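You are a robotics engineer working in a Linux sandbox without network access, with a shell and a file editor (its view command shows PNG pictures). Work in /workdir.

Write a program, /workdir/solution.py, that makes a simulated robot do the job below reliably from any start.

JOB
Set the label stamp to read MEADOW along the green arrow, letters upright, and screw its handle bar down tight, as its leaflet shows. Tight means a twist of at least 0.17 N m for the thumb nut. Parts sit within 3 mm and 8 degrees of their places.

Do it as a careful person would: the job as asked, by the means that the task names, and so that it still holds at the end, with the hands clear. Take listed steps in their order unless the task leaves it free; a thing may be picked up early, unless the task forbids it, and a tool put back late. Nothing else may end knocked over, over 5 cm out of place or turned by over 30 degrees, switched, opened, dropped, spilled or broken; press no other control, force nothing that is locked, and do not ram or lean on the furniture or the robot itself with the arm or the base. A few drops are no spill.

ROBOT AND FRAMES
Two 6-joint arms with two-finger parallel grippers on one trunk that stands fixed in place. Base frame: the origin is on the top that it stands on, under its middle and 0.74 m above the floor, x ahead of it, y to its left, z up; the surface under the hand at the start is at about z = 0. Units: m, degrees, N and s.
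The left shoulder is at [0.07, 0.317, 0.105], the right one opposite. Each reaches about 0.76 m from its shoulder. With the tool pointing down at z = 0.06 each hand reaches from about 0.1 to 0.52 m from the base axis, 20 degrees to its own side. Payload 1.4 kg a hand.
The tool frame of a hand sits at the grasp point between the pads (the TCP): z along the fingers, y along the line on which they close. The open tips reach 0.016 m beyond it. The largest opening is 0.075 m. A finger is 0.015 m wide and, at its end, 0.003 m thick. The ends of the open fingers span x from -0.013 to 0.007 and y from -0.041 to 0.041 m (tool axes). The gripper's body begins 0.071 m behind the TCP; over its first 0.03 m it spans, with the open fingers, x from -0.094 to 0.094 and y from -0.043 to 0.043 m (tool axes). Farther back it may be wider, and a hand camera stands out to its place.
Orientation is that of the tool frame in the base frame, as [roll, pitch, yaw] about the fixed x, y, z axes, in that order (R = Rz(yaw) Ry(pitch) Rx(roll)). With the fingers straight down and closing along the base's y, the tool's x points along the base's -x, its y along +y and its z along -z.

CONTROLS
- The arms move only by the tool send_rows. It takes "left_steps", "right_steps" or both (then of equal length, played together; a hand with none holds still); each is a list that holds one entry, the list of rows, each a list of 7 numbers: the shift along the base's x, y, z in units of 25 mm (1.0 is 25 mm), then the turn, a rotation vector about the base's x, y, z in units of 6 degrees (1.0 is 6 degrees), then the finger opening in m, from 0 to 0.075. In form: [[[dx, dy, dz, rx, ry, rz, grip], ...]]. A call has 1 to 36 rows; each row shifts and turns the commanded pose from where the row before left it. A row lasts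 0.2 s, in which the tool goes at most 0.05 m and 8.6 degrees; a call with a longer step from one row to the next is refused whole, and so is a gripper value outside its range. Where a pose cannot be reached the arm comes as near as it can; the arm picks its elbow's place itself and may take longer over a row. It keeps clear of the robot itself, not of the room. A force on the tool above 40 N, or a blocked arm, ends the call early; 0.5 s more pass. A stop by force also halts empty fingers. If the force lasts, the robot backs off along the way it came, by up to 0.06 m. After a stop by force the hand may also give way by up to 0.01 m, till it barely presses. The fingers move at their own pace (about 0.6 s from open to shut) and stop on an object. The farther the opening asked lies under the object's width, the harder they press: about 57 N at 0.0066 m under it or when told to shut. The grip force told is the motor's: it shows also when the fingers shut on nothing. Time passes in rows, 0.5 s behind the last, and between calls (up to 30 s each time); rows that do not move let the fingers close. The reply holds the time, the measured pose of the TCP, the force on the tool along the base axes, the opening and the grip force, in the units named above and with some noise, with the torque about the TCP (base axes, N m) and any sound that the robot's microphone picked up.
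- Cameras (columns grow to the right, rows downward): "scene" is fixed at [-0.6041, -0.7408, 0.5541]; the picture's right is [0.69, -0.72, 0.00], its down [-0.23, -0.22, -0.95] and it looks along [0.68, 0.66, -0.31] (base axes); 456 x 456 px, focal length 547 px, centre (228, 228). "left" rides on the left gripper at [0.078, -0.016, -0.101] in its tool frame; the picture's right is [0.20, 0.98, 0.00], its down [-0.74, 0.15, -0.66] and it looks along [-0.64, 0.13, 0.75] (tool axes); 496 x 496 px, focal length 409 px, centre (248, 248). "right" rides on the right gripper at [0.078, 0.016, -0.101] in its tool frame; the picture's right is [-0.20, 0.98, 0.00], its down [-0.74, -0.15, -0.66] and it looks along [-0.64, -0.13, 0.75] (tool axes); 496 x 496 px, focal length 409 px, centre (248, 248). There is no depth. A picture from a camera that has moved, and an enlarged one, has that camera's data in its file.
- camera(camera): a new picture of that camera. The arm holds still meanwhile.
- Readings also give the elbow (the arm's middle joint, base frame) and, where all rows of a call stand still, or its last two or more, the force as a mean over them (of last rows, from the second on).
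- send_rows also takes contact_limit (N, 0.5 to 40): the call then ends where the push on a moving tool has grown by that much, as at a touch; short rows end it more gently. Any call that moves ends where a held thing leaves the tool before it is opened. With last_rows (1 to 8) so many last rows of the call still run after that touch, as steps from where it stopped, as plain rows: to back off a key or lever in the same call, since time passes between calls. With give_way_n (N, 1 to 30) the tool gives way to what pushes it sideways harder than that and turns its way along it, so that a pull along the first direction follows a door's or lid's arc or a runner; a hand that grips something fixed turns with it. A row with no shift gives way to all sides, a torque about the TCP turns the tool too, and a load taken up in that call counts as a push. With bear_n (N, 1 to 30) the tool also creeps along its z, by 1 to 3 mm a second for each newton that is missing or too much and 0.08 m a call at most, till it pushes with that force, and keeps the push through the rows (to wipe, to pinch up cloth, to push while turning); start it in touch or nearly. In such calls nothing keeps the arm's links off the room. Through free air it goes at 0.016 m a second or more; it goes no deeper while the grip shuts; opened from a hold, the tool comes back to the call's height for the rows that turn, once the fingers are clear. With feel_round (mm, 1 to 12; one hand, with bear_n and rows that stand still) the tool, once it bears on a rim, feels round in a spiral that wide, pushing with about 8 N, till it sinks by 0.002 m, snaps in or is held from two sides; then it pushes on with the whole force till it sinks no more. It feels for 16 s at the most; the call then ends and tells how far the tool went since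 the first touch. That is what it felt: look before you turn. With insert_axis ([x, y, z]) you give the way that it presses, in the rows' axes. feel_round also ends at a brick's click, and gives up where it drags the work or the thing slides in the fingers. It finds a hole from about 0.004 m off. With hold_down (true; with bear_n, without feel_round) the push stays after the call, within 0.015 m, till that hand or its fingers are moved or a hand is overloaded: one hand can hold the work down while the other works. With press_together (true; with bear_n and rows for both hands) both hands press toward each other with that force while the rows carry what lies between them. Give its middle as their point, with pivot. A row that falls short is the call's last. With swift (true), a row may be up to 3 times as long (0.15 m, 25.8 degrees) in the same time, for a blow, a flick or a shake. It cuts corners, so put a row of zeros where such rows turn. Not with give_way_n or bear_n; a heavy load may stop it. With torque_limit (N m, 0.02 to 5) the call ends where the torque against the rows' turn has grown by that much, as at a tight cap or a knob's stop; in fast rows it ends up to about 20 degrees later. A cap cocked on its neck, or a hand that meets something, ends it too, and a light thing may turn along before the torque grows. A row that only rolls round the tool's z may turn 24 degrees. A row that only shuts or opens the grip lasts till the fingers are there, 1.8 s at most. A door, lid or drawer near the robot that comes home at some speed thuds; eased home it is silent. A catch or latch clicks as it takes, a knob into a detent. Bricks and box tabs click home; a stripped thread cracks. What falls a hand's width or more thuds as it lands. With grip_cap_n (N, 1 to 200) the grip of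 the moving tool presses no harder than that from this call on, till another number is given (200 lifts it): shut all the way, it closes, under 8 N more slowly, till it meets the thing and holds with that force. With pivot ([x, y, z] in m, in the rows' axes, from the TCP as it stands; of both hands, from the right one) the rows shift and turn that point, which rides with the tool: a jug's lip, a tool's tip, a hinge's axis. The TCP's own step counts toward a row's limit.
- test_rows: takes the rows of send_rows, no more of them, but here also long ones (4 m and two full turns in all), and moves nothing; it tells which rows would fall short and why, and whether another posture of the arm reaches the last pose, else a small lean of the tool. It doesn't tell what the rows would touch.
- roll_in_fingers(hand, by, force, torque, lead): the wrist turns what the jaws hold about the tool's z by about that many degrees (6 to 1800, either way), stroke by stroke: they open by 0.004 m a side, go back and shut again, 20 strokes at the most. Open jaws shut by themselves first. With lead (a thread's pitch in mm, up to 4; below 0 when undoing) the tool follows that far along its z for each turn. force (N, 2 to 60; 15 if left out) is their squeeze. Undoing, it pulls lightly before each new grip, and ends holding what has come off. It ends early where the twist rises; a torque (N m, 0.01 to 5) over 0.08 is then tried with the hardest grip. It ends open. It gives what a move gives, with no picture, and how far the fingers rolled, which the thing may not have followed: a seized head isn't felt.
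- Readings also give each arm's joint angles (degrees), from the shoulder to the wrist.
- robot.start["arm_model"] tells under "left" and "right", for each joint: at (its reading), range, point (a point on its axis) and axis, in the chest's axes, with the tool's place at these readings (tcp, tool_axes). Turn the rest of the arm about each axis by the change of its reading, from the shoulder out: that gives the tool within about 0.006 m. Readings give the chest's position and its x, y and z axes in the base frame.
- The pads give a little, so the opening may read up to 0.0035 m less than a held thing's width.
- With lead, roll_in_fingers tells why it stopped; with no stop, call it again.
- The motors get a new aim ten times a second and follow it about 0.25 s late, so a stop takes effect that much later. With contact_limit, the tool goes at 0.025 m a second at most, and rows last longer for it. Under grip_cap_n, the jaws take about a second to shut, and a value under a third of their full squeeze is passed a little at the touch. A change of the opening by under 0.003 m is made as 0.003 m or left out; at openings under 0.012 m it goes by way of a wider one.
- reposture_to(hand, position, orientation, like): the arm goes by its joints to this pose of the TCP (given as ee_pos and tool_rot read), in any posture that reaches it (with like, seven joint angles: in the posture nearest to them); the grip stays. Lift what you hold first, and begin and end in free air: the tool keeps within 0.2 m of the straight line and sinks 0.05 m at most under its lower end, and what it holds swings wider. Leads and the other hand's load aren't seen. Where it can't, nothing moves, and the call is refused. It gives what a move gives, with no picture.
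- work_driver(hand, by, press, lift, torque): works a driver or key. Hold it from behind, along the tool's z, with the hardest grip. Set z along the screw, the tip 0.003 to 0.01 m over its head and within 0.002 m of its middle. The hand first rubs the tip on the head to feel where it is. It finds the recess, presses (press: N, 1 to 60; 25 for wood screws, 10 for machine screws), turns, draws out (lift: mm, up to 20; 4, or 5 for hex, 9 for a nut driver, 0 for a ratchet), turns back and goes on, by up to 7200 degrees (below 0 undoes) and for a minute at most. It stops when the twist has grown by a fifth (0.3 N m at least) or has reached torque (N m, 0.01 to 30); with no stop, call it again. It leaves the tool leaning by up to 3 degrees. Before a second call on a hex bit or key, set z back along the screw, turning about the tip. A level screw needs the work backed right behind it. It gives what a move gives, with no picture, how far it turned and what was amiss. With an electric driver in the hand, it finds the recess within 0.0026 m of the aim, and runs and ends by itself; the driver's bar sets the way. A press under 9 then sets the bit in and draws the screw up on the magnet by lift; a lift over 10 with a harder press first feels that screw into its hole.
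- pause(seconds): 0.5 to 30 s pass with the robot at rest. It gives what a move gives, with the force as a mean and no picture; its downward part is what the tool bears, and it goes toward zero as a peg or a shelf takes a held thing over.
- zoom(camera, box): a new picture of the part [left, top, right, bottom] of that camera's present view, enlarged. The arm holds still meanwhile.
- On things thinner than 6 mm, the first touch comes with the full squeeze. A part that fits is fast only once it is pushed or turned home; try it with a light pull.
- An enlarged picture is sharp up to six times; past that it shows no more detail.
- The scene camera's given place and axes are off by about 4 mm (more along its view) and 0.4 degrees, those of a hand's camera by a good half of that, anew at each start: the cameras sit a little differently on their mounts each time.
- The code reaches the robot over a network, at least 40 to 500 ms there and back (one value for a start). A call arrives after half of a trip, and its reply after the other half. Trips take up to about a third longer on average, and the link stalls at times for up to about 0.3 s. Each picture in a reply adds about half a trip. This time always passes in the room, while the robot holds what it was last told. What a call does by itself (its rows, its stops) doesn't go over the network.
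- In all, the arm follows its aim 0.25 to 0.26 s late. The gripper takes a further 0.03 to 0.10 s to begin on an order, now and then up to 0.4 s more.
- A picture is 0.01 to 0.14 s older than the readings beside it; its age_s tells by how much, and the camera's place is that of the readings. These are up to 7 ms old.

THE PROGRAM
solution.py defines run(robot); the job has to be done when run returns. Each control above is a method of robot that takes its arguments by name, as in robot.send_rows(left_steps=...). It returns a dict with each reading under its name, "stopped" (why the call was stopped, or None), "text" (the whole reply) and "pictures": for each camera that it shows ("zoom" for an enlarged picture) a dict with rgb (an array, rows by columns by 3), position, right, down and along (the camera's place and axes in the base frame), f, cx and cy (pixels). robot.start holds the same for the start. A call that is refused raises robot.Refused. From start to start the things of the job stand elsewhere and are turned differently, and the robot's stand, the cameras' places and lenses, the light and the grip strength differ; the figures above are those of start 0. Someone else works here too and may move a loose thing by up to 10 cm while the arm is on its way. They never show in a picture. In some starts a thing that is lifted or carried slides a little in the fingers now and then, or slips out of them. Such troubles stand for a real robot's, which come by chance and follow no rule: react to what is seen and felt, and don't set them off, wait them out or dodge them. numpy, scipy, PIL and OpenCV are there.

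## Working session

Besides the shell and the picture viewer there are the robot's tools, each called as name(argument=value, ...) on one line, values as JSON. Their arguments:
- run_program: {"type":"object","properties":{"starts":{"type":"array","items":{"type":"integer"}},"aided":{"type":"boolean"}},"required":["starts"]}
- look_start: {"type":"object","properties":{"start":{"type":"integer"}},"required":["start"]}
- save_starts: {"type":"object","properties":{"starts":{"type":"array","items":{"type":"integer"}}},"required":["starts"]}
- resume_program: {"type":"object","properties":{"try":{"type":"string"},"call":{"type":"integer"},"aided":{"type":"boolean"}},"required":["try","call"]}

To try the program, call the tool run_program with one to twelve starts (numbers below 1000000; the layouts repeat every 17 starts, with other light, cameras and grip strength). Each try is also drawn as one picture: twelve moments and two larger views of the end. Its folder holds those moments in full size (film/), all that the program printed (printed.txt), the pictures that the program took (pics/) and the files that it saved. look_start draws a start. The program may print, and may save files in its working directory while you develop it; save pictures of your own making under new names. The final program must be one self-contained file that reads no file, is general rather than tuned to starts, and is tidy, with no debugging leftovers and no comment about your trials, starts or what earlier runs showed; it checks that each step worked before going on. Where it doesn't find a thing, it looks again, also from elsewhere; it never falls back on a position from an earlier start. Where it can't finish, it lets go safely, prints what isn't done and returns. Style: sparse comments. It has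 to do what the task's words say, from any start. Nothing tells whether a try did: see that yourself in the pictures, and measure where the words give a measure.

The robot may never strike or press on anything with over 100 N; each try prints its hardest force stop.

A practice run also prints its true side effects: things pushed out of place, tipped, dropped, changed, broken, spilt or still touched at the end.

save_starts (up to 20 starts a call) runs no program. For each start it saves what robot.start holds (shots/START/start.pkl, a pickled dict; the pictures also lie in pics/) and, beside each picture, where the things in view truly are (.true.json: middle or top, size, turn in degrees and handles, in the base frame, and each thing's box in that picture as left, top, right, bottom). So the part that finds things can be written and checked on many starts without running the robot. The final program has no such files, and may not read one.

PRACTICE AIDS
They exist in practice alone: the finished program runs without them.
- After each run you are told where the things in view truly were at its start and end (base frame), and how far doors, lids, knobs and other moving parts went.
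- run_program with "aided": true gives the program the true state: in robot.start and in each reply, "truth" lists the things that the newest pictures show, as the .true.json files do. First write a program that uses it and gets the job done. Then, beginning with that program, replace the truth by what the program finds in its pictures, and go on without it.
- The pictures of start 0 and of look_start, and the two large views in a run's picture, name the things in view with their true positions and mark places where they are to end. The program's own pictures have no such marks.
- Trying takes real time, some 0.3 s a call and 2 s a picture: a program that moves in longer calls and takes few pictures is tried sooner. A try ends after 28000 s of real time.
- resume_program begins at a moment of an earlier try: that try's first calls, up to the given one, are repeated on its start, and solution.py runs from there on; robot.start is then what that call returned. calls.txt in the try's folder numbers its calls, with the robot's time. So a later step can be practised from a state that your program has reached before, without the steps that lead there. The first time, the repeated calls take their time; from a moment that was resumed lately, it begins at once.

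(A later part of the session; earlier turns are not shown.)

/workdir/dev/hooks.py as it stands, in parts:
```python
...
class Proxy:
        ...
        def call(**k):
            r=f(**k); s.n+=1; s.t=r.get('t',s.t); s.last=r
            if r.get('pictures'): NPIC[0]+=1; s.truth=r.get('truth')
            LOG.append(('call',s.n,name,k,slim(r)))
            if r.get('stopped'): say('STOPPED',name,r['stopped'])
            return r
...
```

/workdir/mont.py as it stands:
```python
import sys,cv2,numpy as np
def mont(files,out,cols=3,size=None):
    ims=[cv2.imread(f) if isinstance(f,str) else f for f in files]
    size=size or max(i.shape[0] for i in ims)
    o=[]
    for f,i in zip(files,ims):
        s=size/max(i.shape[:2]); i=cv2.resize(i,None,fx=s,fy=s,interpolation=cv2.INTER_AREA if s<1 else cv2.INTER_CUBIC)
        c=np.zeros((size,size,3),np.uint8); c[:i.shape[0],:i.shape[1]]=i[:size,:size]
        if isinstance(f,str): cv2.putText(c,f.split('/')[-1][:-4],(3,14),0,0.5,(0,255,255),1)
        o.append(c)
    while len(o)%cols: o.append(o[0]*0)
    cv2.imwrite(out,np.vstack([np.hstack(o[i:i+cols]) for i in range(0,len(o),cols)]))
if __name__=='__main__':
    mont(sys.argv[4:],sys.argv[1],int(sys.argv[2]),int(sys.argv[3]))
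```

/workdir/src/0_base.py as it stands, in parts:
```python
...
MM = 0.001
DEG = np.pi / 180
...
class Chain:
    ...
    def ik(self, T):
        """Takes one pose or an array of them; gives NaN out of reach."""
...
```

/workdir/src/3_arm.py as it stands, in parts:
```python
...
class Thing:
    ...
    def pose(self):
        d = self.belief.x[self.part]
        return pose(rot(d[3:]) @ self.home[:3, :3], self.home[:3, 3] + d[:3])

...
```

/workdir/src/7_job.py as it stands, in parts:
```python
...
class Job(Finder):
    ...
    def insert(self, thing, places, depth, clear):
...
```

run_program(starts=[5], aided=true)

```text
start 5: the program ran to its end; ended at 695 s after 427 calls; force stops 0; side effects: none; picture: runs/009_start5/film.png
truly, at the start (base frame, m): letter block middle [0.389, 0.112, 0.017], turned -179.0 degrees; letter block middle [0.125, 0.169, 0.017], turned 179.0 degrees; letter block middle [0.177, 0.073, 0.017], turned 81.0 degrees; letter block middle [0.404, 0.003, 0.017], turned 74.0 degrees; letter block middle [0.376, 0.389, 0.017], turned 3.0 degrees; letter block middle [0.394, 0.046, 0.017], turned 97.0 degrees; handle bar middle [0.302, -0.242, 0.032], turned 100.0 degrees; thumb nut middle [0.229, -0.208, 0.007], turned -63.0 degrees; thumb nut middle [0.224, 0.135, 0.007], turned -151.0 degrees; letter holder middle [0.287, 0.305, 0.009], turned -90.0 degrees; stamp frame middle [0.302, 0.06, 0.044], turned -90.0 degrees; stamp leaflet middle [0.56, 0.014, 0.133], turned -89.0 degrees
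truly, at the end (base frame, m): letter block middle [0.302, 0.114, 0.028], turned -90.0 degrees; letter block middle [0.302, 0.093, 0.028], turned -90.0 degrees; letter block middle [0.302, 0.07, 0.028], turned -90.0 degrees; letter block middle [0.302, 0.048, 0.028], turned -91.0 degrees; letter block middle [0.302, 0.026, 0.028], turned -90.0 degrees; letter block middle [0.301, 0.005, 0.028], turned -91.0 degrees; handle bar middle [0.302, 0.06, 0.077], turned 89.0 degrees; thumb nut middle [0.224, 0.135, 0.007], turned -151.0 degrees; stamp frame middle [0.302, 0.06, 0.044], turned -90.0 degrees; stamp leaflet middle [0.56, 0.014, 0.133], turned -89.0 degrees; letter holder middle [0.287, 0.305, 0.009], turned -90.0 degrees
 ]
[370 603s] settle 7 moves [ 0.6 -0.7 -5.6 -0.8  0.5 -0.1] -> [ 0.6 -0.8 -5.5 -0.8  0.5 -0.1]
[371 603s] hold handle bar 0.95 w28.5 [ 0.   0.  -0.1] [-0.   0.1  0. ]
[371 603s] see r frame ok 0.89 n77 [ 0.1  0.  -0.1 -0.1  0.1  0.1]
[375 609s] settle 4 moves [ 0.8 -0.5 -5.5 -0.8  0.5 -0.2] -> [ 0.4 -0.6 -5.5 -0.7  0.5 -0. ]
[376 609s] hold handle bar 0.96 w28.5 [-0. -0.  0.] [-0. -0. -0.]
[376 609s] see r frame ok 0.86 n78 [ 0.1  0.1 -0.1 -0.1  0.1  0. ]
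[376 609s] settle 0 moves [ 0.7 -0.4 -5.4 -0.8  0.5 -0.1] -> [ 0.7 -0.4 -5.4 -0.8  0.5 -0.1]
[380 627s] push short 7.4 calls 4 [1.2, 1.1, 0.7]
[383 631s] hold handle bar 0.97 w28.5 [ 2.2  0.  -1.9] [ 1.2  8.2 -1.1]
[383 631s] see r frame ok 0.83 n53 [ 1.1  0.5  0.2 -0.1 -0.  -0. ]
[391 646s] settle 7 moves [ 3.2  0.1 -3.9  0.2 -0.6  0. ] -> [ 1.7 -0.6 -3.7  0.2 -0.2 -0.1]
[392 646s] hold handle bar 0.98 w28.5 [-0.1  0.   0.2] [-0.  -0.2 -0.1]
[392 646s] see r frame ok 0.78 n44 [-0.5 -0.3  1.2  0.1  0.2  0. ]
[399 656s] settle 7 moves [ 1.8  0.3 -2.3  0.3 -0.1 -0.2] -> [ 1.2 -0.5 -4.6 -0.4  0.2 -0.1]
[400 656s] hold handle bar 0.97 w28.5 [ 0.1  0.1 -0.4] [0.  0.2 0.1]
[400 656s] see r frame ok 0.88 n44 [-0.1 -0.   0.5  0.1  0.1 -0. ]
[407 666s] settle 7 moves [ 2.1 -0.  -4.3 -0.2  0.1 -0.1] -> [ 1.5  0.  -4.3 -0.2  0.  -0. ]
[408 666s] hold handle bar 0.97 w28.5 [-0.  -0.   0.1] [-0.1 -0.  -0. ]
[408 666s] see r frame ok 0.88 n44 [ 0.2  0.   0.   0.  -0.  -0. ]
[415 677s] settle 7 moves [ 2.  -0.1 -4.  -0.3  0.  -0.1] -> [ 1.5 -0.2 -4.  -0.3  0.1 -0.1]
[416 677s] hold handle bar 0.98 w28.5 [ 0.  0. -0.] [-0.  0.  0.]
[416 677s] see r frame ok 0.75 n44 [-0.1 -0.1  0.1 -0.   0.  -0. ]
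[423 687s] settle 7 moves [ 1.9  0.1 -4.  -0.2  0.1 -0.1] -> [ 1.4  0.1 -3.7 -0.2  0.1 -0.1]
[424 691s] push short -1.8 calls 1 [-0.3, -0.4, 4.0]
[427 695s] see r handle bar ok 0.95 n146 [ 2.9 -1.9 -1.9  1.3  0.1 -0.4]
[427 695s] SEATED bar False
[427 695s] left [-0.14  0.13  0.18 -0.71 -1.06 -1.1   0.    0.13 -0.05 -0.08 -0.06  0.   -0.18  0.   -0.01  0.   -0.   -0.05 -0.    0.    0.    0.   -0.   -0.   -0.    0.    0.   -0.    0.    0.    0.   -0.    0.  ] [[ 0.31  1.24  0.72  0.92  0.89  1.1 ]
 [-0.57 -1.17 -1.49 -1.19 -0.84 -0.8 ]]
[427 695s] right [-0.55  2.21 -2.05  3.36 -2.51  3.45  0.   -0.18 -0.38 -0.59 -0.29  0.    0.    0.01 -0.01 -0.03 -0.07 -0.02  0.    0.    0.   -0.01 -0.   -0.    0.   -0.    0.   -0.01  0.01  0.09  0.1  -0.01  0.03] [[ 0.31  1.1   0.71  0.74  0.77  0.89]
 [-0.51 -1.78 -1.28 -0.83 -0.87 -0.75]]
```

```bash
cd /workdir; head -150 runs/009_start5/printed.txt | sed 's/  */ /g; s/letter //'
```

```text
[1 0s] mount True [ 0.13 -1.61 2.97 0.02 0.01 -0.02]
[2 0s] mount True [-1.21 -1.56 1.24 0.01 0.03 0.1 ]
[7 10s] see r frame ok 0.90 n305 [-14.2 -8.7 10.5 -0.2 3.8 -2.9]
[8 10s] see r D ok 1.00 n32 [-0.2 2.1 -3. 0.4 -0.9 -1.1]
[9 10s] see r W ok 0.91 n152 [ 0. -0.1 -1.9 -0.2 -0.6 0.4]
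[10 10s] see r thumb nut ok 0.91 n98 [ 1.3 1.3 0.9 -0.1 -0.1 0.1]
[13 14s] see r A ok 0.95 n142 [ 3. 4.4 -1. 0.3 -0.3 -0.5]
[14 14s] see r thumb nut FAIL 0.04 n23 [-0.1 -0.3 0.1 -0. 0. 0. ]
[17 18s] see r D ok 0.90 n143 [-2.7 -1.2 -1.9 -0.1 0.4 0.4]
[17 18s] right [-0.15 1.72 -1.29 2.66 -2.78 2.97 0. 0.21 -0.26 -0.03 -0. 0. -0.07 -0.02 0. -0.01 0.01 -0. ]
[20 30s] see l frame ok 0.94 n216 [-4.8 2.9 1.1 0.7 1. 1.8]
[21 30s] see l M ok 0.97 n142 [ 1.6 2.3 -1.4 0.3 0.1 -0.9]
[22 30s] see l D ok 0.99 n144 [-0.4 0.1 -1.8 0.4 0.3 -0.3]
[23 30s] see l W ok 0.99 n150 [-0.2 -0.7 -0.7 -0.3 0.2 -0.4]
[25 34s] see l frame ok 0.92 n186 [-1.5 1. 1.3 -0.1 0.1 -0. ]
[26 34s] see l M ok 0.96 n195 [ 0.2 0.7 -1.3 0.1 -0. -0.1]
[27 34s] see l D ok 1.00 n135 [-0.5 -0.1 -1. 0. 0.1 0.1]
[28 34s] see l W ok 0.99 n146 [-0.3 -0.1 -0.2 -0.1 0. 0.1]
[30 39s] see l frame ok 0.93 n226 [ 1.5 -2.1 0.4 0.5 -0.2 -0.1]
[30 39s] left [-0.14 -0.52 0.6 -0.46 -0.82 -1.2 0. -0.14 0.12 0.01 0.01 0. -0.11 0. -0.01 0. 0.01 -0.04]
[30 39s] PLAN M right at [0.39 0.11 0.02] up [-0. -0. 1.] head 0 lean 20 goal 0.1s
[33 53s] see r M ok 0.99 n156 [-3. -2.9 -1.4 0.2 0.1 -0.5]
[35 57s] see r M ok 0.95 n157 [ 2.2 3. -3.5 0.3 -0.4 -1.4]
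[38 62s] settle 3 moves [-0.3 -1. 6.6 0.7 -0.5 -1.6] -> [ 0.8 -0.3 -0.7 -0.1 -0.2 -0. ]
[42 68s] hold M 0.97 w23.2 [ 0.9 -0.5 1.2] [ 0.1 1.6 -0.1]
[45 75s] hold M 0.96 w23.2 [ 0.2 0.1 -0.2] [-0.3 -0.1 -0.3]
[45 75s] see r frame ok 0.98 n88 [-0.3 -1.9 -0.1 -0.1 0.3 -0.2]
[51 85s] settle 5 moves [ 0.7 0. -0.7 0.4 -0.3 -0. ] -> [-0. -0.8 -3.6 -0.3 0.2 0. ]
[53 85s] hold M 0.95 w23.2 [ 0.1 0. -0.1] [-0.1 -0. 0.1]
[53 85s] see r frame ok 0.93 n97 [-0.9 -1.3 -0.9 0.1 0. 0. ]
[54 87s] settle 1 moves [-1.1 0.1 -3.9 -0.4 0.1 0.1] -> [-0.8 -0.3 -4.3 -0.3 0.3 0.1]
[56 87s] hold M 0.96 w23.2 [0. 0. 0.] [-0. 0.1 0. ]
[56 87s] see r frame ok 0.94 n96 [-0.1 0.1 -0.1 0.1 0.1 -0.1]
[56 87s] settle 0 moves [-0.4 -0.2 -3.9 -0.2 0.1 -0. ] -> [-0.4 -0.2 -3.9 -0.2 0.1 -0. ]
[57 91s] push short 0.3 calls 1 [1.2, 2.8, 3.3]
[60 94s] see r M ok 0.99 n136 [-2.1 0.4 -0.6 1.3 1. -0.3]
[60 94s] SEATED 0 True
[60 94s] PLAN E left at [0.12 0.17 0.02] up [0. 0. 1.] head 179 lean 0 goal 0.0s
[64 113s] see l E ok 0.90 n144 [-3.4 2.2 -1. 0.1 -0.5 0.4]
[66 116s] see l E ok 0.85 n147 [ 1.6 0.6 -1.6 0.1 -0.4 0.4]
[68 119s] settle 2 moves [-2.2 -0.1 -1.7 -0.1 -0.1 0.3] -> [-0. -0.8 -0.8 0. -1.1 0.1]
[72 123s] hold E 0.88 w23.2 [-2.8 0.3 0.7] [ 0.2 -1.3 0.1]
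[75 129s] hold E 0.84 w23.2 [-0.2 0. 0.4] [0.1 0.1 0.3]
[75 129s] see l frame ok 0.89 n141 [-0.9 0.3 1.1 0.1 0.4 0.1]
[83 144s] settle 7 moves [ 0.6 -3.1 -13.9 -0.7 -0.3 -0.3] -> [ -0.4 -1.6 -13.8 0.5 0.9 -0.1]
[85 144s] hold E 0.86 w23.2 [ 0.2 -0.1 -0.2] [0.3 1.9 0.2]
[85 144s] see l frame ok 0.91 n150 [-0.1 0.2 0. -0. 0.2 0.1]
[87 148s] settle 2 moves [ -0.4 -2.9 -14.2 -1.3 0.8 0.3] -> [-0.7 1. -4.4 0.6 0.7 0. ]
[89 148s] hold E 0.88 w23.2 [ 0.2 -0.1 0.1] [ 0.3 1.3 -0.1]
[89 148s] see l frame ok 0.94 n144 [-0.1 0. 0.2 0.1 0.1 0.1]
[95 157s] settle 6 moves [-1.4 -0.4 -4.1 -0.7 0.5 0. ] -> [-1.3 1. -3.7 -0.1 0.1 -0. ]
[97 157s] hold E 0.82 w23.2 [-0.1 0. -0.1] [-0.1 -0.5 0.2]
[97 157s] see l frame ok 0.91 n144 [-0.2 0.1 -0. 0. 0.1 0.1]
[98 159s] settle 1 moves [-2.3 0.4 -3.8 0.4 0.2 0.3] -> [-1. 0.2 -4. 0.3 0.1 0.2]
[100 159s] hold E 0.88 w23.2 [0. 0. 0.] [-0. 0.2 -0.1]
[100 159s] see l frame ok 0.90 n147 [-0.1 0.1 0.1 0. 0.1 0. ]
[101 161s] settle 1 moves [-1.8 -0.2 -3.9 0.1 0.1 0.1] -> [-0.9 0.2 -3.9 0.1 0. 0. ]
[103 169s] push short 1.5 calls 2 [0.6, -0.6, 9.6]
[106 172s] see l E ok 0.86 n99 [ 1.7 1.1 -1.7 -0.4 -2.1 0.3]
[106 172s] SEATED 1 True
[106 172s] PLAN A left at [0.17 0.07 0.02] up [0. 0. 1.] head -99 lean 0 ('stop', array([0.16, 0.06]), array([0., 0., 1.])) 0.5s
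[108 176s] see l A ok 0.95 n140 [-1.4 -3.8 0.6 -0. 0.2 -0.3]
[110 179s] see l A ok 0.98 n140 [-1.4 0.2 -0.1 -0.2 0.1 0.3]
[111 180s] settle 1 moves [-0.9 -0.9 0.5 0.1 0. 0.3] -> [-0.3 0.5 0.7 0.3 0.1 0.1]
[115 185s] hold A 0.95 w23.2 [-1.5 0.3 1.7] [0.4 1.6 0.3]
[118 192s] hold A 0.87 w23.2 [ 0.3 -0.1 -0.5] [-0.1 -0.2 -0.2]
[122 199s] see l A ok 0.99 n140 [ 0.9 -0. 1.3 -0.2 0.1 -0.3]
[122 199s] PLAN A left at [0.16 0.06 0.02] up [-0. -0. 1.] head -160 lean 0 goal 0.0s
[125 209s] see l A ok 0.97 n138 [-3.1 1. -0.6 -0.1 -0.4 0.3]
[127 212s] see l A ok 0.96 n140 [-0. 0.2 -0.6 0.1 -0.2 0.1]
[129 215s] settle 2 moves [-1.7 0.4 0.6 0.2 0.1 0.2] -> [-0.8 -0. 0.7 0.1 0.3 -0.1]
[133 219s] hold A 0.97 w23.2 [-1. 0.3 0.2] [0.2 0.8 0. ]
[136 224s] hold A 0.89 w23.2 [ 0.2 -0. -0.6] [-0.1 -1. -0.2]
[136 224s] see l frame ok 0.91 n105 [-1.4 0.3 1.1 0.4 0.1 -0.1]
[144 237s] settle 7 moves [-2.5 -1.9 -5.7 -0. 0.2 -0.4] -> [-1.9 1. -5.4 0.4 0.4 0. ]
[146 237s] hold A 0.92 w23.2 [-0. -0. 0.] [ 0. -0.1 0.1]
[146 237s] see l frame ok 0.87 n109 [-0.2 0.2 0.1 0.4 -0.1 0. ]
[147 239s] settle 1 moves [-2.3 0.5 -5.1 0.4 0.3 0.2] -> [-1.4 0.8 -5.2 0.4 0.2 0. ]
[149 239s] hold A 0.96 w23.2 [ 0. -0. -0.1] [-0. -0.1 -0. ]
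[149 239s] see l frame ok 0.92 n108 [-0.8 0.4 -0.3 0.3 0.2 0.1]
[150 241s] settle 1 moves [-2. 0.9 -5.4 0.6 0.2 0.3] -> [-0.8 0.6 -5.5 0.4 0. 0.1]
[152 241s] hold A 0.90 w23.2 [ 0.1 -0. 0.2] [ 0.2 0.9 -0.1]
[152 241s] see l frame ok 0.87 n106 [-1. 0.3 0.1 0.2 0.1 0.1]
[152 241s] settle 0 moves [-1.3 0.3 -5.5 -0.4 -0.1 0.3] -> [-1.3 0.3 -5.5 -0.4 -0.1 0.3]
[153 245s] push short 1.2 calls 1 [1.1, -0.9, 1.6]
[156 249s] see l A ok 0.97 n98 [ 2.1 0.7 -1.3 0.1 -3. 0.7]
[156 249s] SEATED 2 True
[156 249s] PLAN D left at [0.4 0. 0.02] up [-0. -0. 1.] head 74 lean 0 goal 0.0s
[158 257s] see l D ok 0.94 n138 [-4.8 0.2 0.5 -0. -0.1 -0.8]
[160 259s] see l D ok 0.91 n140 [-1.4 0.1 -0.5 0.1 -0. -0.2]
[167 270s] settle 7 moves [-3.3 -0.9 -4.3 0.4 0.4 -0.3] -> [-1.2 -1.6 -1.4 -0.6 0.7 -0.1]
[171 274s] hold D 0.89 w23.2 [-0.6 0.1 -0.5] [ 0.5 -0.6 -0.3]
[175 283s] hold D 0.88 w23.2 [-0.2 -0. 0.3] [ 0.3 0.8 -0.5]
[175 283s] see l frame ok 0.88 n105 [-2.3 0.3 1.5 0.1 0.2 0.1]
[177 287s] settle 1 moves [ 1.4 -0.9 -1.6 -0.4 -0.4 -0. ] -> [-0.4 0.7 -2.8 0.4 0.3 0.1]
[179 287s] hold D 0.83 w23.2 [-0.1 -0. 0.9] [0.4 1.5 0.3]
[179 287s] see l frame ok 0.92 n98 [-0.6 0.2 0.2 0.3 0. -0.2]
[180 289s] settle 1 moves [-1.3 -0.3 -1.9 -1.1 -0. 0.4] -> [-0.9 1. -4.2 0.6 0.7 0. ]
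[182 289s] hold D 0.87 w23.2 [-0.1 0. 0.1] [ 0. -0.1 0.3]
[182 289s] see l frame ok 0.95 n102 [-0.3 0.1 0. 0.3 -0.1 -0. ]
[183 291s] settle 1 moves [-2.1 0.4 -4.1 0.6 0.7 0.3] -> [-0.9 0.4 -4.1 0.6 0.6 0.2]
[185 291s] hold D 0.87 w23.2 [-0. -0. 0.] [0. 0. 0.]
[185 291s] see l frame ok 0.87 n102 [-0.4 0. 0. 0.1 -0.1 0.1]
[186 293s] settle 1 moves [-1.9 0.2 -4. 0.5 0.6 0.4] -> [-1. 0.6 -3.9 0.5 0.5 0.2]
[188 293s] hold D 0.87 w23.2 [-0. 0. -0.1] [-0. -0.3 0.1]
[188 293s] see l frame ok 0.87 n102 [-0.3 0. 0. 0.1 -0.1 0. ]
[189 295s] settle 1 moves [-1.9 0.3 -4.1 0.7 0.7 0.4] -> [-0.6 0.2 -4.1 0.6 0.5 0.1]
[193 311s] push short 1.7 calls 4 [-0.7, -1.1, 6.8]
[196 314s] see l D ok 0.92 n95 [ 0.9 2.1 -0.9 0.7 -2. 0.2]
[196 314s] SEATED 3 True
[196 314s] PLAN O left at [0.38 0.39 0.02] up [0. 0. 1.] head 3 lean 0 goal 0.0s
[198 320s] see l O ok 0.90 n136 [-0.9 -1. -1.5 -0. -0. -0.7]
[200 323s] see l O ok 0.87 n138 [ 0.1 -0.3 -0.8 0.1 -0.1 -0. ]
[203 328s] settle 3 moves [-0.5 -1.8 -2. -0.1 0.2 0. ] -> [ 0.3 -0.8 -2.5 0.3 0. -0.1]
[207 331s] hold O 0.84 w23.2 [-0.9 0.3 1.3] [ 0.8 3.4 -0.1]
[210 338s] hold O 0.85 w23.2 [-0.2 -0. 0.4] [0.3 0.6 0.2]
[210 338s] see l frame ok 0.86 n99 [-1.1 1. 1.1 -0. 0.1 0.1]
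[217 349s] settle 6 moves [-0.1 -0.9 -3.7 -0.3 -0.2 -0.1] -> [-0.8 0.6 -3.5 -0. 0. 0.1]
[219 349s] hold O 0.84 w23.2 [-0.1 0. 0.1] [-0. -0.1 0.1]
[219 349s] see l frame ok 0.86 n103 [-1.6 0.1 -0. -0.1 0.1 0.1]
[221 353s] settle 2 moves [-1.3 1.1 -3.7 0.2 0.2 0.4] -> [-0.5 0.8 -3.6 0.1 -0. 0.2]
[223 353s] hold O 0.82 w23.2 [ 0.1 0. -0. ] [-0.1 0.2 -0.1]
[223 353s] see l frame ok 0.86 n104 [-0.6 0.4 0.4 -0. -0.1 0. ]
[223 353s] settle 0 moves [-1. 0.6 -3.7 -0.2 0.2 0.3] -> [-1. 0.6 -3.7 -0.2 0.2 0.3]
[227 370s] push short 11.7 calls 4 [0.7, -0.4, 7.3]
[231 375s] hold O 0.91 w23.2 [ 2. -0.2 -2. ] [ 0.7 7. -0.7]
[231 375s] see l frame ok 0.97 n94 [ 1.3 -0.9 0.3 0.3 -0. -0.4]
[239 389s] settle 7 moves [ 1. -3. -14. -0.4 0.8 -0. ] -> [-1.6 1.6 -4.8 1. 0.9 0.2]
[241 389s] hold O 0.85 w23.2 [ 0.6 -0. -0.7] [-0.1 0.9 0.1]
[241 389s] see l frame ok 0.87 n100 [-0.4 0.7 0.2 -0.2 0.1 0.2]
[242 391s] settle 1 moves [-1.9 0.3 -5.4 0.1 1.1 0.4] -> [-1.2 0.8 -5.3 0.4 0.6 0.2]
[244 391s] hold O 0.85 w23.2 [-0. -0. 0.] [ 0.1 -0.1 0. ]
[244 391s] see l frame ok 0.90 n102 [ 0.1 -0.2 0.1 -0.3 0.1 -0. ]
[251 402s] settle 7 moves [-2.3 -0.1 -5.3 0.5 0.8 0.2] -> [-1.2 0.3 -5.2 0.5 0.7 -0.1]
[253 402s] hold O 0.85 w23.2 [ 0.1 -0. -0.1] [-0. 0.2 0. ]
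[253 402s] see l frame ok 0.90 n101 [ 0.1 -0.1 -0.1 -0.2 0.1 -0.1]
[258 410s] settle 5 moves [-1.8 -0.3 -5.2 0.3 0.8 0. ] -> [-1.6 1. -5.2 0.5 0.7 -0. ]
[260 410s] hold O 0.84 w23.2 [-0.1 0. 0.1] [-0.1 -0.1 0. ]
[260 410s] see l frame ok 0.88 n101 [ 0.2 0.3 0.1 -0.2 0.1 -0. ]
[261 412s] settle 1 moves [-2. 0.6 -4.9 0.6 0.8 0.1] -> [-0.3 0.1 -4.9 0.5 0.5 0. ]
[263 420s] push short 0.5 calls 2 [1.2, 0.3, 8.8]
[266 423s] see l O ok 0.86 n96 [ 2.3 -0.4 -2.4 -1.3 -0.4 0.9]
[266 423s] SEATED 4 True
[266 423s] PLAN W left at [0.39 0.04 0.02] up [ 0. -0. 1.] head -83 lean 0 ('stop', array([0.23, 0.05]), array([ 0., -0., 1.])) 0.6s
[268 427s] see l W ok 1.00 n142 [ 1.3 0.1 0.1 -0.1 0.2 0.1]
[270 430s] see l W ok 0.97 n145 [ 0.3 -0. 0.2 -0.2 0.2 1. ]
[270 430s] settle 0 moves [-0.7 0. -2.5 0.3 0.3 0.5] -> [-0.7 0. -2.5 0.3 0.3 0.5]
[274 434s] hold W 0.83 w23.2 [-0.7 -0. 0.4] [0.1 0.2 0.2]
[277 439s] hold W 0.89 w23.2 [-0.3 0.1 0.5] [0.1 0.3 0. ]
[281 447s] see l W ok 0.99 n144 [ 1.5 -1.2 -0.3 -0.1 0.2 -0.2]
```

View /workdir/runs/009_start5/film.png

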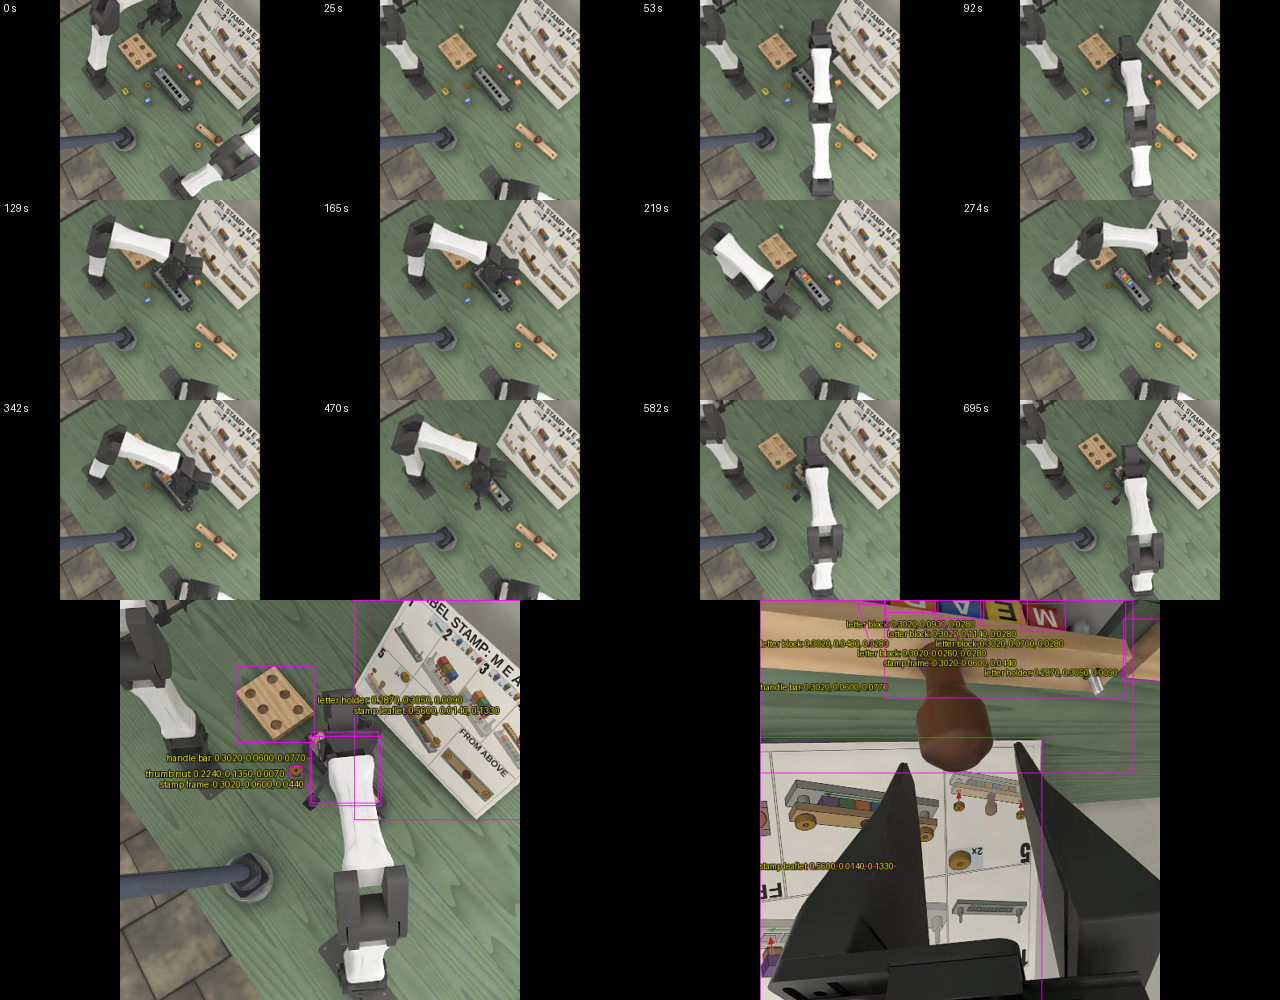

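```bash
cd /workdir/runs/009_start5 && ls d*.jpg | wc -l && python3 ../../mont.py ../../m1.png 3 660 d0223_hold.jpg d0223_stamp*.jpg d0223_frame.jpg d0266_letterO.jpg d0056_hold.jpg d0376_hold.jpg d0376_frame.jpg 2>&1 | tail -1 || true; python3 ../../mont.py ../../m1.png 3 660 d0223_hold.jpg d0223_frame.jpg d0266_letterO.jpg d0056_hold.jpg d0376_hold.jpg d0376_frame.jpg
```

```text
136
AttributeError: 'NoneType' object has no attribute 'shape'
```

View /workdir/m1.png

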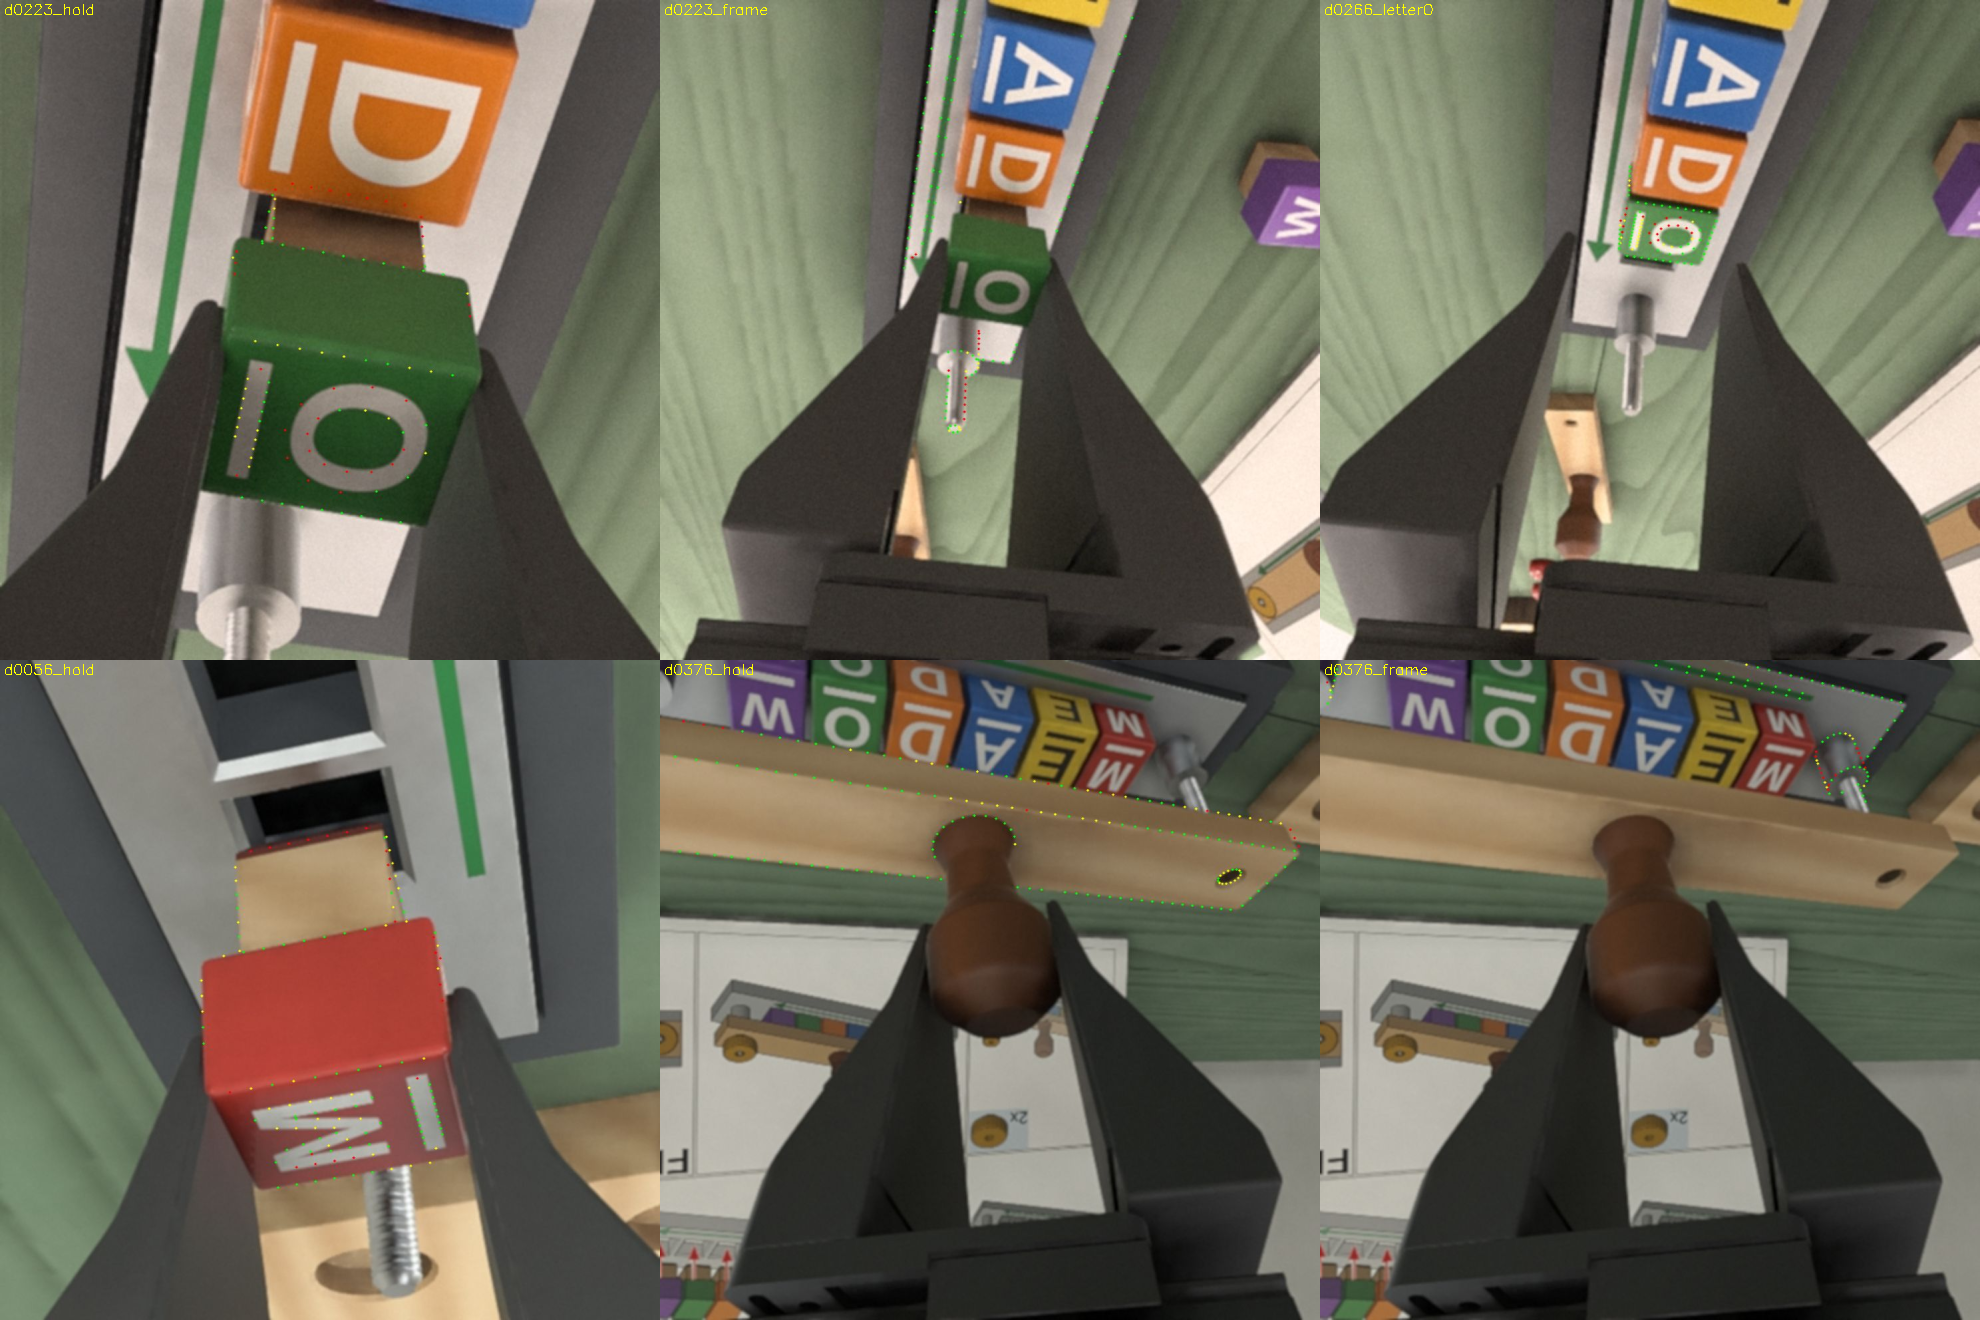

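```bash
cd /workdir && cat > dev/off.py <<'EOF'
import pickle,time,glob,sys
for f in sorted(glob.glob('/workdir/src/[0-9]_*.py')): exec(open(f).read())
exec('def draw'+open('/workdir/dev/hooks.py').read().split('def draw')[1].split('_fit=')[0])
sys.path.insert(0,'/workdir')
from mont import mont
np.set_printoptions(linewidth=220,suppress=True,precision=2)
def g6(d): return np.r_[d[:3]/MM,d[3:]/DEG]
def load(run):
    st,L=pickle.load(open(f'{run}/log.pkl','rb')); return st,L,{e[1]:e for e in L if e[0]=='call'}
def pic(call):
    p=list(call[4]['pictures'].values())[0]; return {**p,'rgb':cv2.imdecode(p['rgb'],1)}
def readq(K,r,h): return K.ik(pose(Rotation.from_euler('xyz',r[h+'_tool_rot'],degrees=True).as_matrix(),r[h+'_ee_pos']))
EOF
cat > t15.py <<'EOF'
exec(open('dev/off.py').read())
st,L,C=load('runs/009_start5')
n=0
for e in L:
    if e[0]=='follow' and (136<e[1]<155 or 240<e[1]<262 or 384<e[1]<410):
        print(e[1],e[2][0],'ask',e[4]-e[3],'got',e[5]-e[3],'t',C[e[1]][4]['t'])
E={h:np.array([e[4]-e[5] for e in L if e[0]=='follow' and e[2]==h and np.abs(e[4]-e[3]).max()>3 and not e[7].get('press')]) for h in('left','right')}
for h in E: print(h,E[h].mean(0),E[h].std(0))
EOF
python3 t15.py | sed 's/  */ /g'
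```

```text
137 l ask [-0.69 1.35 1.9 -2.24 0.72 0.6 ] got [-0.49 1.3 1.81 -2.26 0.78 0.54] t 226.7
138 l ask [-0.41 0. 0. -0.19 -0.21 0.05] got [-0.21 -0.05 0.1 -0.27 -0.05 0.01] t 228.1
139 l ask [-0.26 0. 0. -0.01 -0.14 0.05] got [-0.07 0.07 -0.1 0.09 -0.08 -0.02] t 229.5
140 l ask [-0.18 0. 0. -0.01 -0.07 0.07] got [-0.13 -0.13 0.16 -0.09 0.08 -0.07] t 231.0
141 l ask [-0.07 0. 0. -0.07 -0.12 0.15] got [ 0.03 0.05 -0.08 -0.18 -0.05 0.07] t 232.4
142 l ask [-0.08 0. 0. 0.19 -0.07 0.08] got [-0.01 0.06 -0.06 0.15 -0.01 0.01] t 233.8
143 l ask [-0.07 0. 0. 0.11 -0.06 0.07] got [ 0.01 -0.04 0.05 0.13 -0.01 -0.01] t 235.2
144 l ask [-0.07 0. 0. -0.07 -0.05 0.08] got [-0.01 -0.06 0.09 -0.31 0.02 0.01] t 236.8
147 l ask [-0.15 0. 0. 0.12 -0.09 0.39] got [-0.15 0. -0.05 0.11 -0.06 0.3 ] t 238.7
150 l ask [-0.14 0. 0. 0.11 0.04 0.41] got [-0.19 0.08 -0.11 0.31 -0.02 0.27] t 240.6
153 l ask [-0.01 0.86 5.96 -7.18 -0.18 0.27] got [-0.21 -0.6 5.7 -6.67 -0.43 0.67] t 245.4
242 l ask [ 0.12 0. 0. 0.01 -0.49 0.39] got [ 0.16 0.06 -0.07 0.04 -0.48 0.22] t 391.2
245 l ask [-0.14 0. 0. 0.03 -0.19 0.34] got [-0.21 0.03 -0.04 0.02 -0.01 0.5 ] t 393.4
246 l ask [-0.08 0. 0. 0.05 -0.13 -0.04] got [-0.04 -0.04 0.03 0.16 -0.03 -0.08] t 394.8
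247 l ask [-0.05 0. 0. -0.14 -0.12 0.02] got [-0.04 0.06 -0.02 -0.54 -0.03 0. ] t 396.2
248 l ask [-0.04 0. 0. 0.42 -0.09 0.02] got [ 0.05 -0.01 0.01 0.49 0.03 -0.02] t 397.6
249 l ask [-0.06 0. 0. -0.1 -0.12 0.03] got [-0.02 0. -0. -0. 0. 0.02] t 399.1
250 l ask [-0.05 0. 0. -0.1 -0.12 0.01] got [-0.01 -0.01 0.02 -0.01 0. 0.01] t 400.6
251 l ask [-0.05 0. 0. -0.11 -0.12 0.01] got [-0.02 -0.07 0.07 -0.15 0.02 0.04] t 402.0
254 l ask [-0.08 0. 0. -0.05 -0.28 0.13] got [-0.08 0.04 -0.1 -0.2 -0.2 0.2 ] t 403.9
255 l ask [-0.02 0. 0. 0.24 -0.11 -0.05] got [-0. -0.03 0.06 -0.02 -0.02 -0.1 ] t 405.4
256 l ask [-0.02 0. 0. 0.21 -0.1 0.03] got [-0. -0.03 0.06 -0.03 0. 0. ] t 406.8
257 l ask [-0.02 0. 0. 0.19 -0.1 0.03] got [-0.05 -0.03 0.04 -0.01 0.01 0.05] t 408.2
258 l ask [-0. 0. 0. 0.16 -0.1 -0.01] got [-0.02 0.06 -0.05 0.07 0.07 0.01] t 409.6
261 l ask [-0.07 0. 0. 0.12 -0.16 0.2 ] got [-0.15 -0. -0.04 0.33 -0.12 0.21] t 411.7
385 r ask [-0.21 0. 0. -0.49 -0.19 0.36] got [-0.03 -0.06 0.16 -0.51 -0.23 0.36] t 637.1
386 r ask [-0.14 0. 0. -0.14 -0.02 0.04] got [-0.03 0.07 -0.07 0.08 0.07 -0.01] t 638.5
387 r ask [-0.13 0. 0. -0.15 -0.05 0.04] got [ 0.09 -0.04 0.04 -0.02 -0.18 -0.05] t 640.0
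388 r ask [-0.18 0. 0. -0.17 0.04 0.09] got [-0.06 0.02 0.01 -0.01 0.17 0.03] t 641.4
389 r ask [-0.14 0. 0. -0.17 -0.03 0.06] got [ 0.03 -0. 0. 0. -0.02 -0.03] t 642.8
390 r ask [-0.17 0. 0. -0.18 -0.03 0.09] got [ 0.05 0.01 -0.03 0.03 -0.03 -0.05] t 644.2
391 r ask [-0.22 0. 0. -0.18 -0.02 0.13] got [-0.01 0.01 0.01 -0.02 0.01 0.01] t 645.7
393 r ask [-0.21 -0.77 0.7 -0.93 0.05 -0.07] got [-0.09 -0.62 0.5 -0.4 0.08 -0.3 ] t 647.4
394 r ask [-0.11 0. 0. -0.35 -0.03 0.21] got [ 0.08 -0.01 0.05 -0.05 -0.11 0.2 ] t 648.9
395 r ask [-0.18 0. 0. -0.35 0.01 0.02] got [-0.02 -0.01 -0.02 -0.23 0.02 0.01] t 650.3
396 r ask [-0.16 0. 0. -0.09 0.01 0.01] got [ 0.01 -0.03 0.04 -0.01 -0. -0. ] t 651.7
397 r ask [-0.17 0. 0. -0.12 0.01 0.01] got [-0.06 0.07 -0.1 0.1 0.08 0.02] t 653.1
398 r ask [-0.12 0. 0. -0.12 -0.03 -0. ] got [ 0.01 -0.01 0.01 -0. -0.01 -0.01] t 654.6
399 r ask [-0.13 0. 0. -0.13 -0.02 0.01] got [ 0.02 0.01 -0.01 0.01 -0.01 -0.02] t 656.0
401 r ask [-0.2 0. 0. -0.32 -0.04 0.14] got [-0.06 0.15 -0.24 0.17 -0. -0.01] t 657.8
402 r ask [-0.15 0. 0. -0.25 -0.02 0.15] got [0. 0. 0. 0. 0. 0.] t 659.2
403 r ask [-0.15 0. 0. -0.25 -0.02 0.15] got [0. 0. 0. 0. 0. 0.] t 660.6
404 r ask [-0.15 0. 0. -0.25 -0.02 0.15] got [0. 0. 0. 0. 0. 0.] t 662.0
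405 r ask [-0.15 0. 0. -0.25 -0.02 0.15] got [ 0.02 0.01 -0.01 0.01 -0.01 -0.02] t 663.5
406 r ask [-0.17 0. 0. -0.25 -0.02 0.17] got [-0.02 -0.01 0.03 -0.03 0.01 0.02] t 664.9
407 r ask [-0.15 0. 0. -0.25 -0.02 0.15] got [-0.02 -0.01 0.01 -0.01 0.01 0.02] t 666.3
409 r ask [-0.18 0. 0. -0.28 -0.09 0.09] got [-0.01 0.09 -0.19 0.11 -0.04 0.14] t 668.0
left [-0.06 0.12 -0.05 -0.05 0.02 0.08] [0.14 0.41 0.47 0.56 0.29 0.16]
right [-0.11 -0.1 -0.2 0.09 -0. 0.08] [0.09 0.62 0.65 0.55 0.17 0.13]
```

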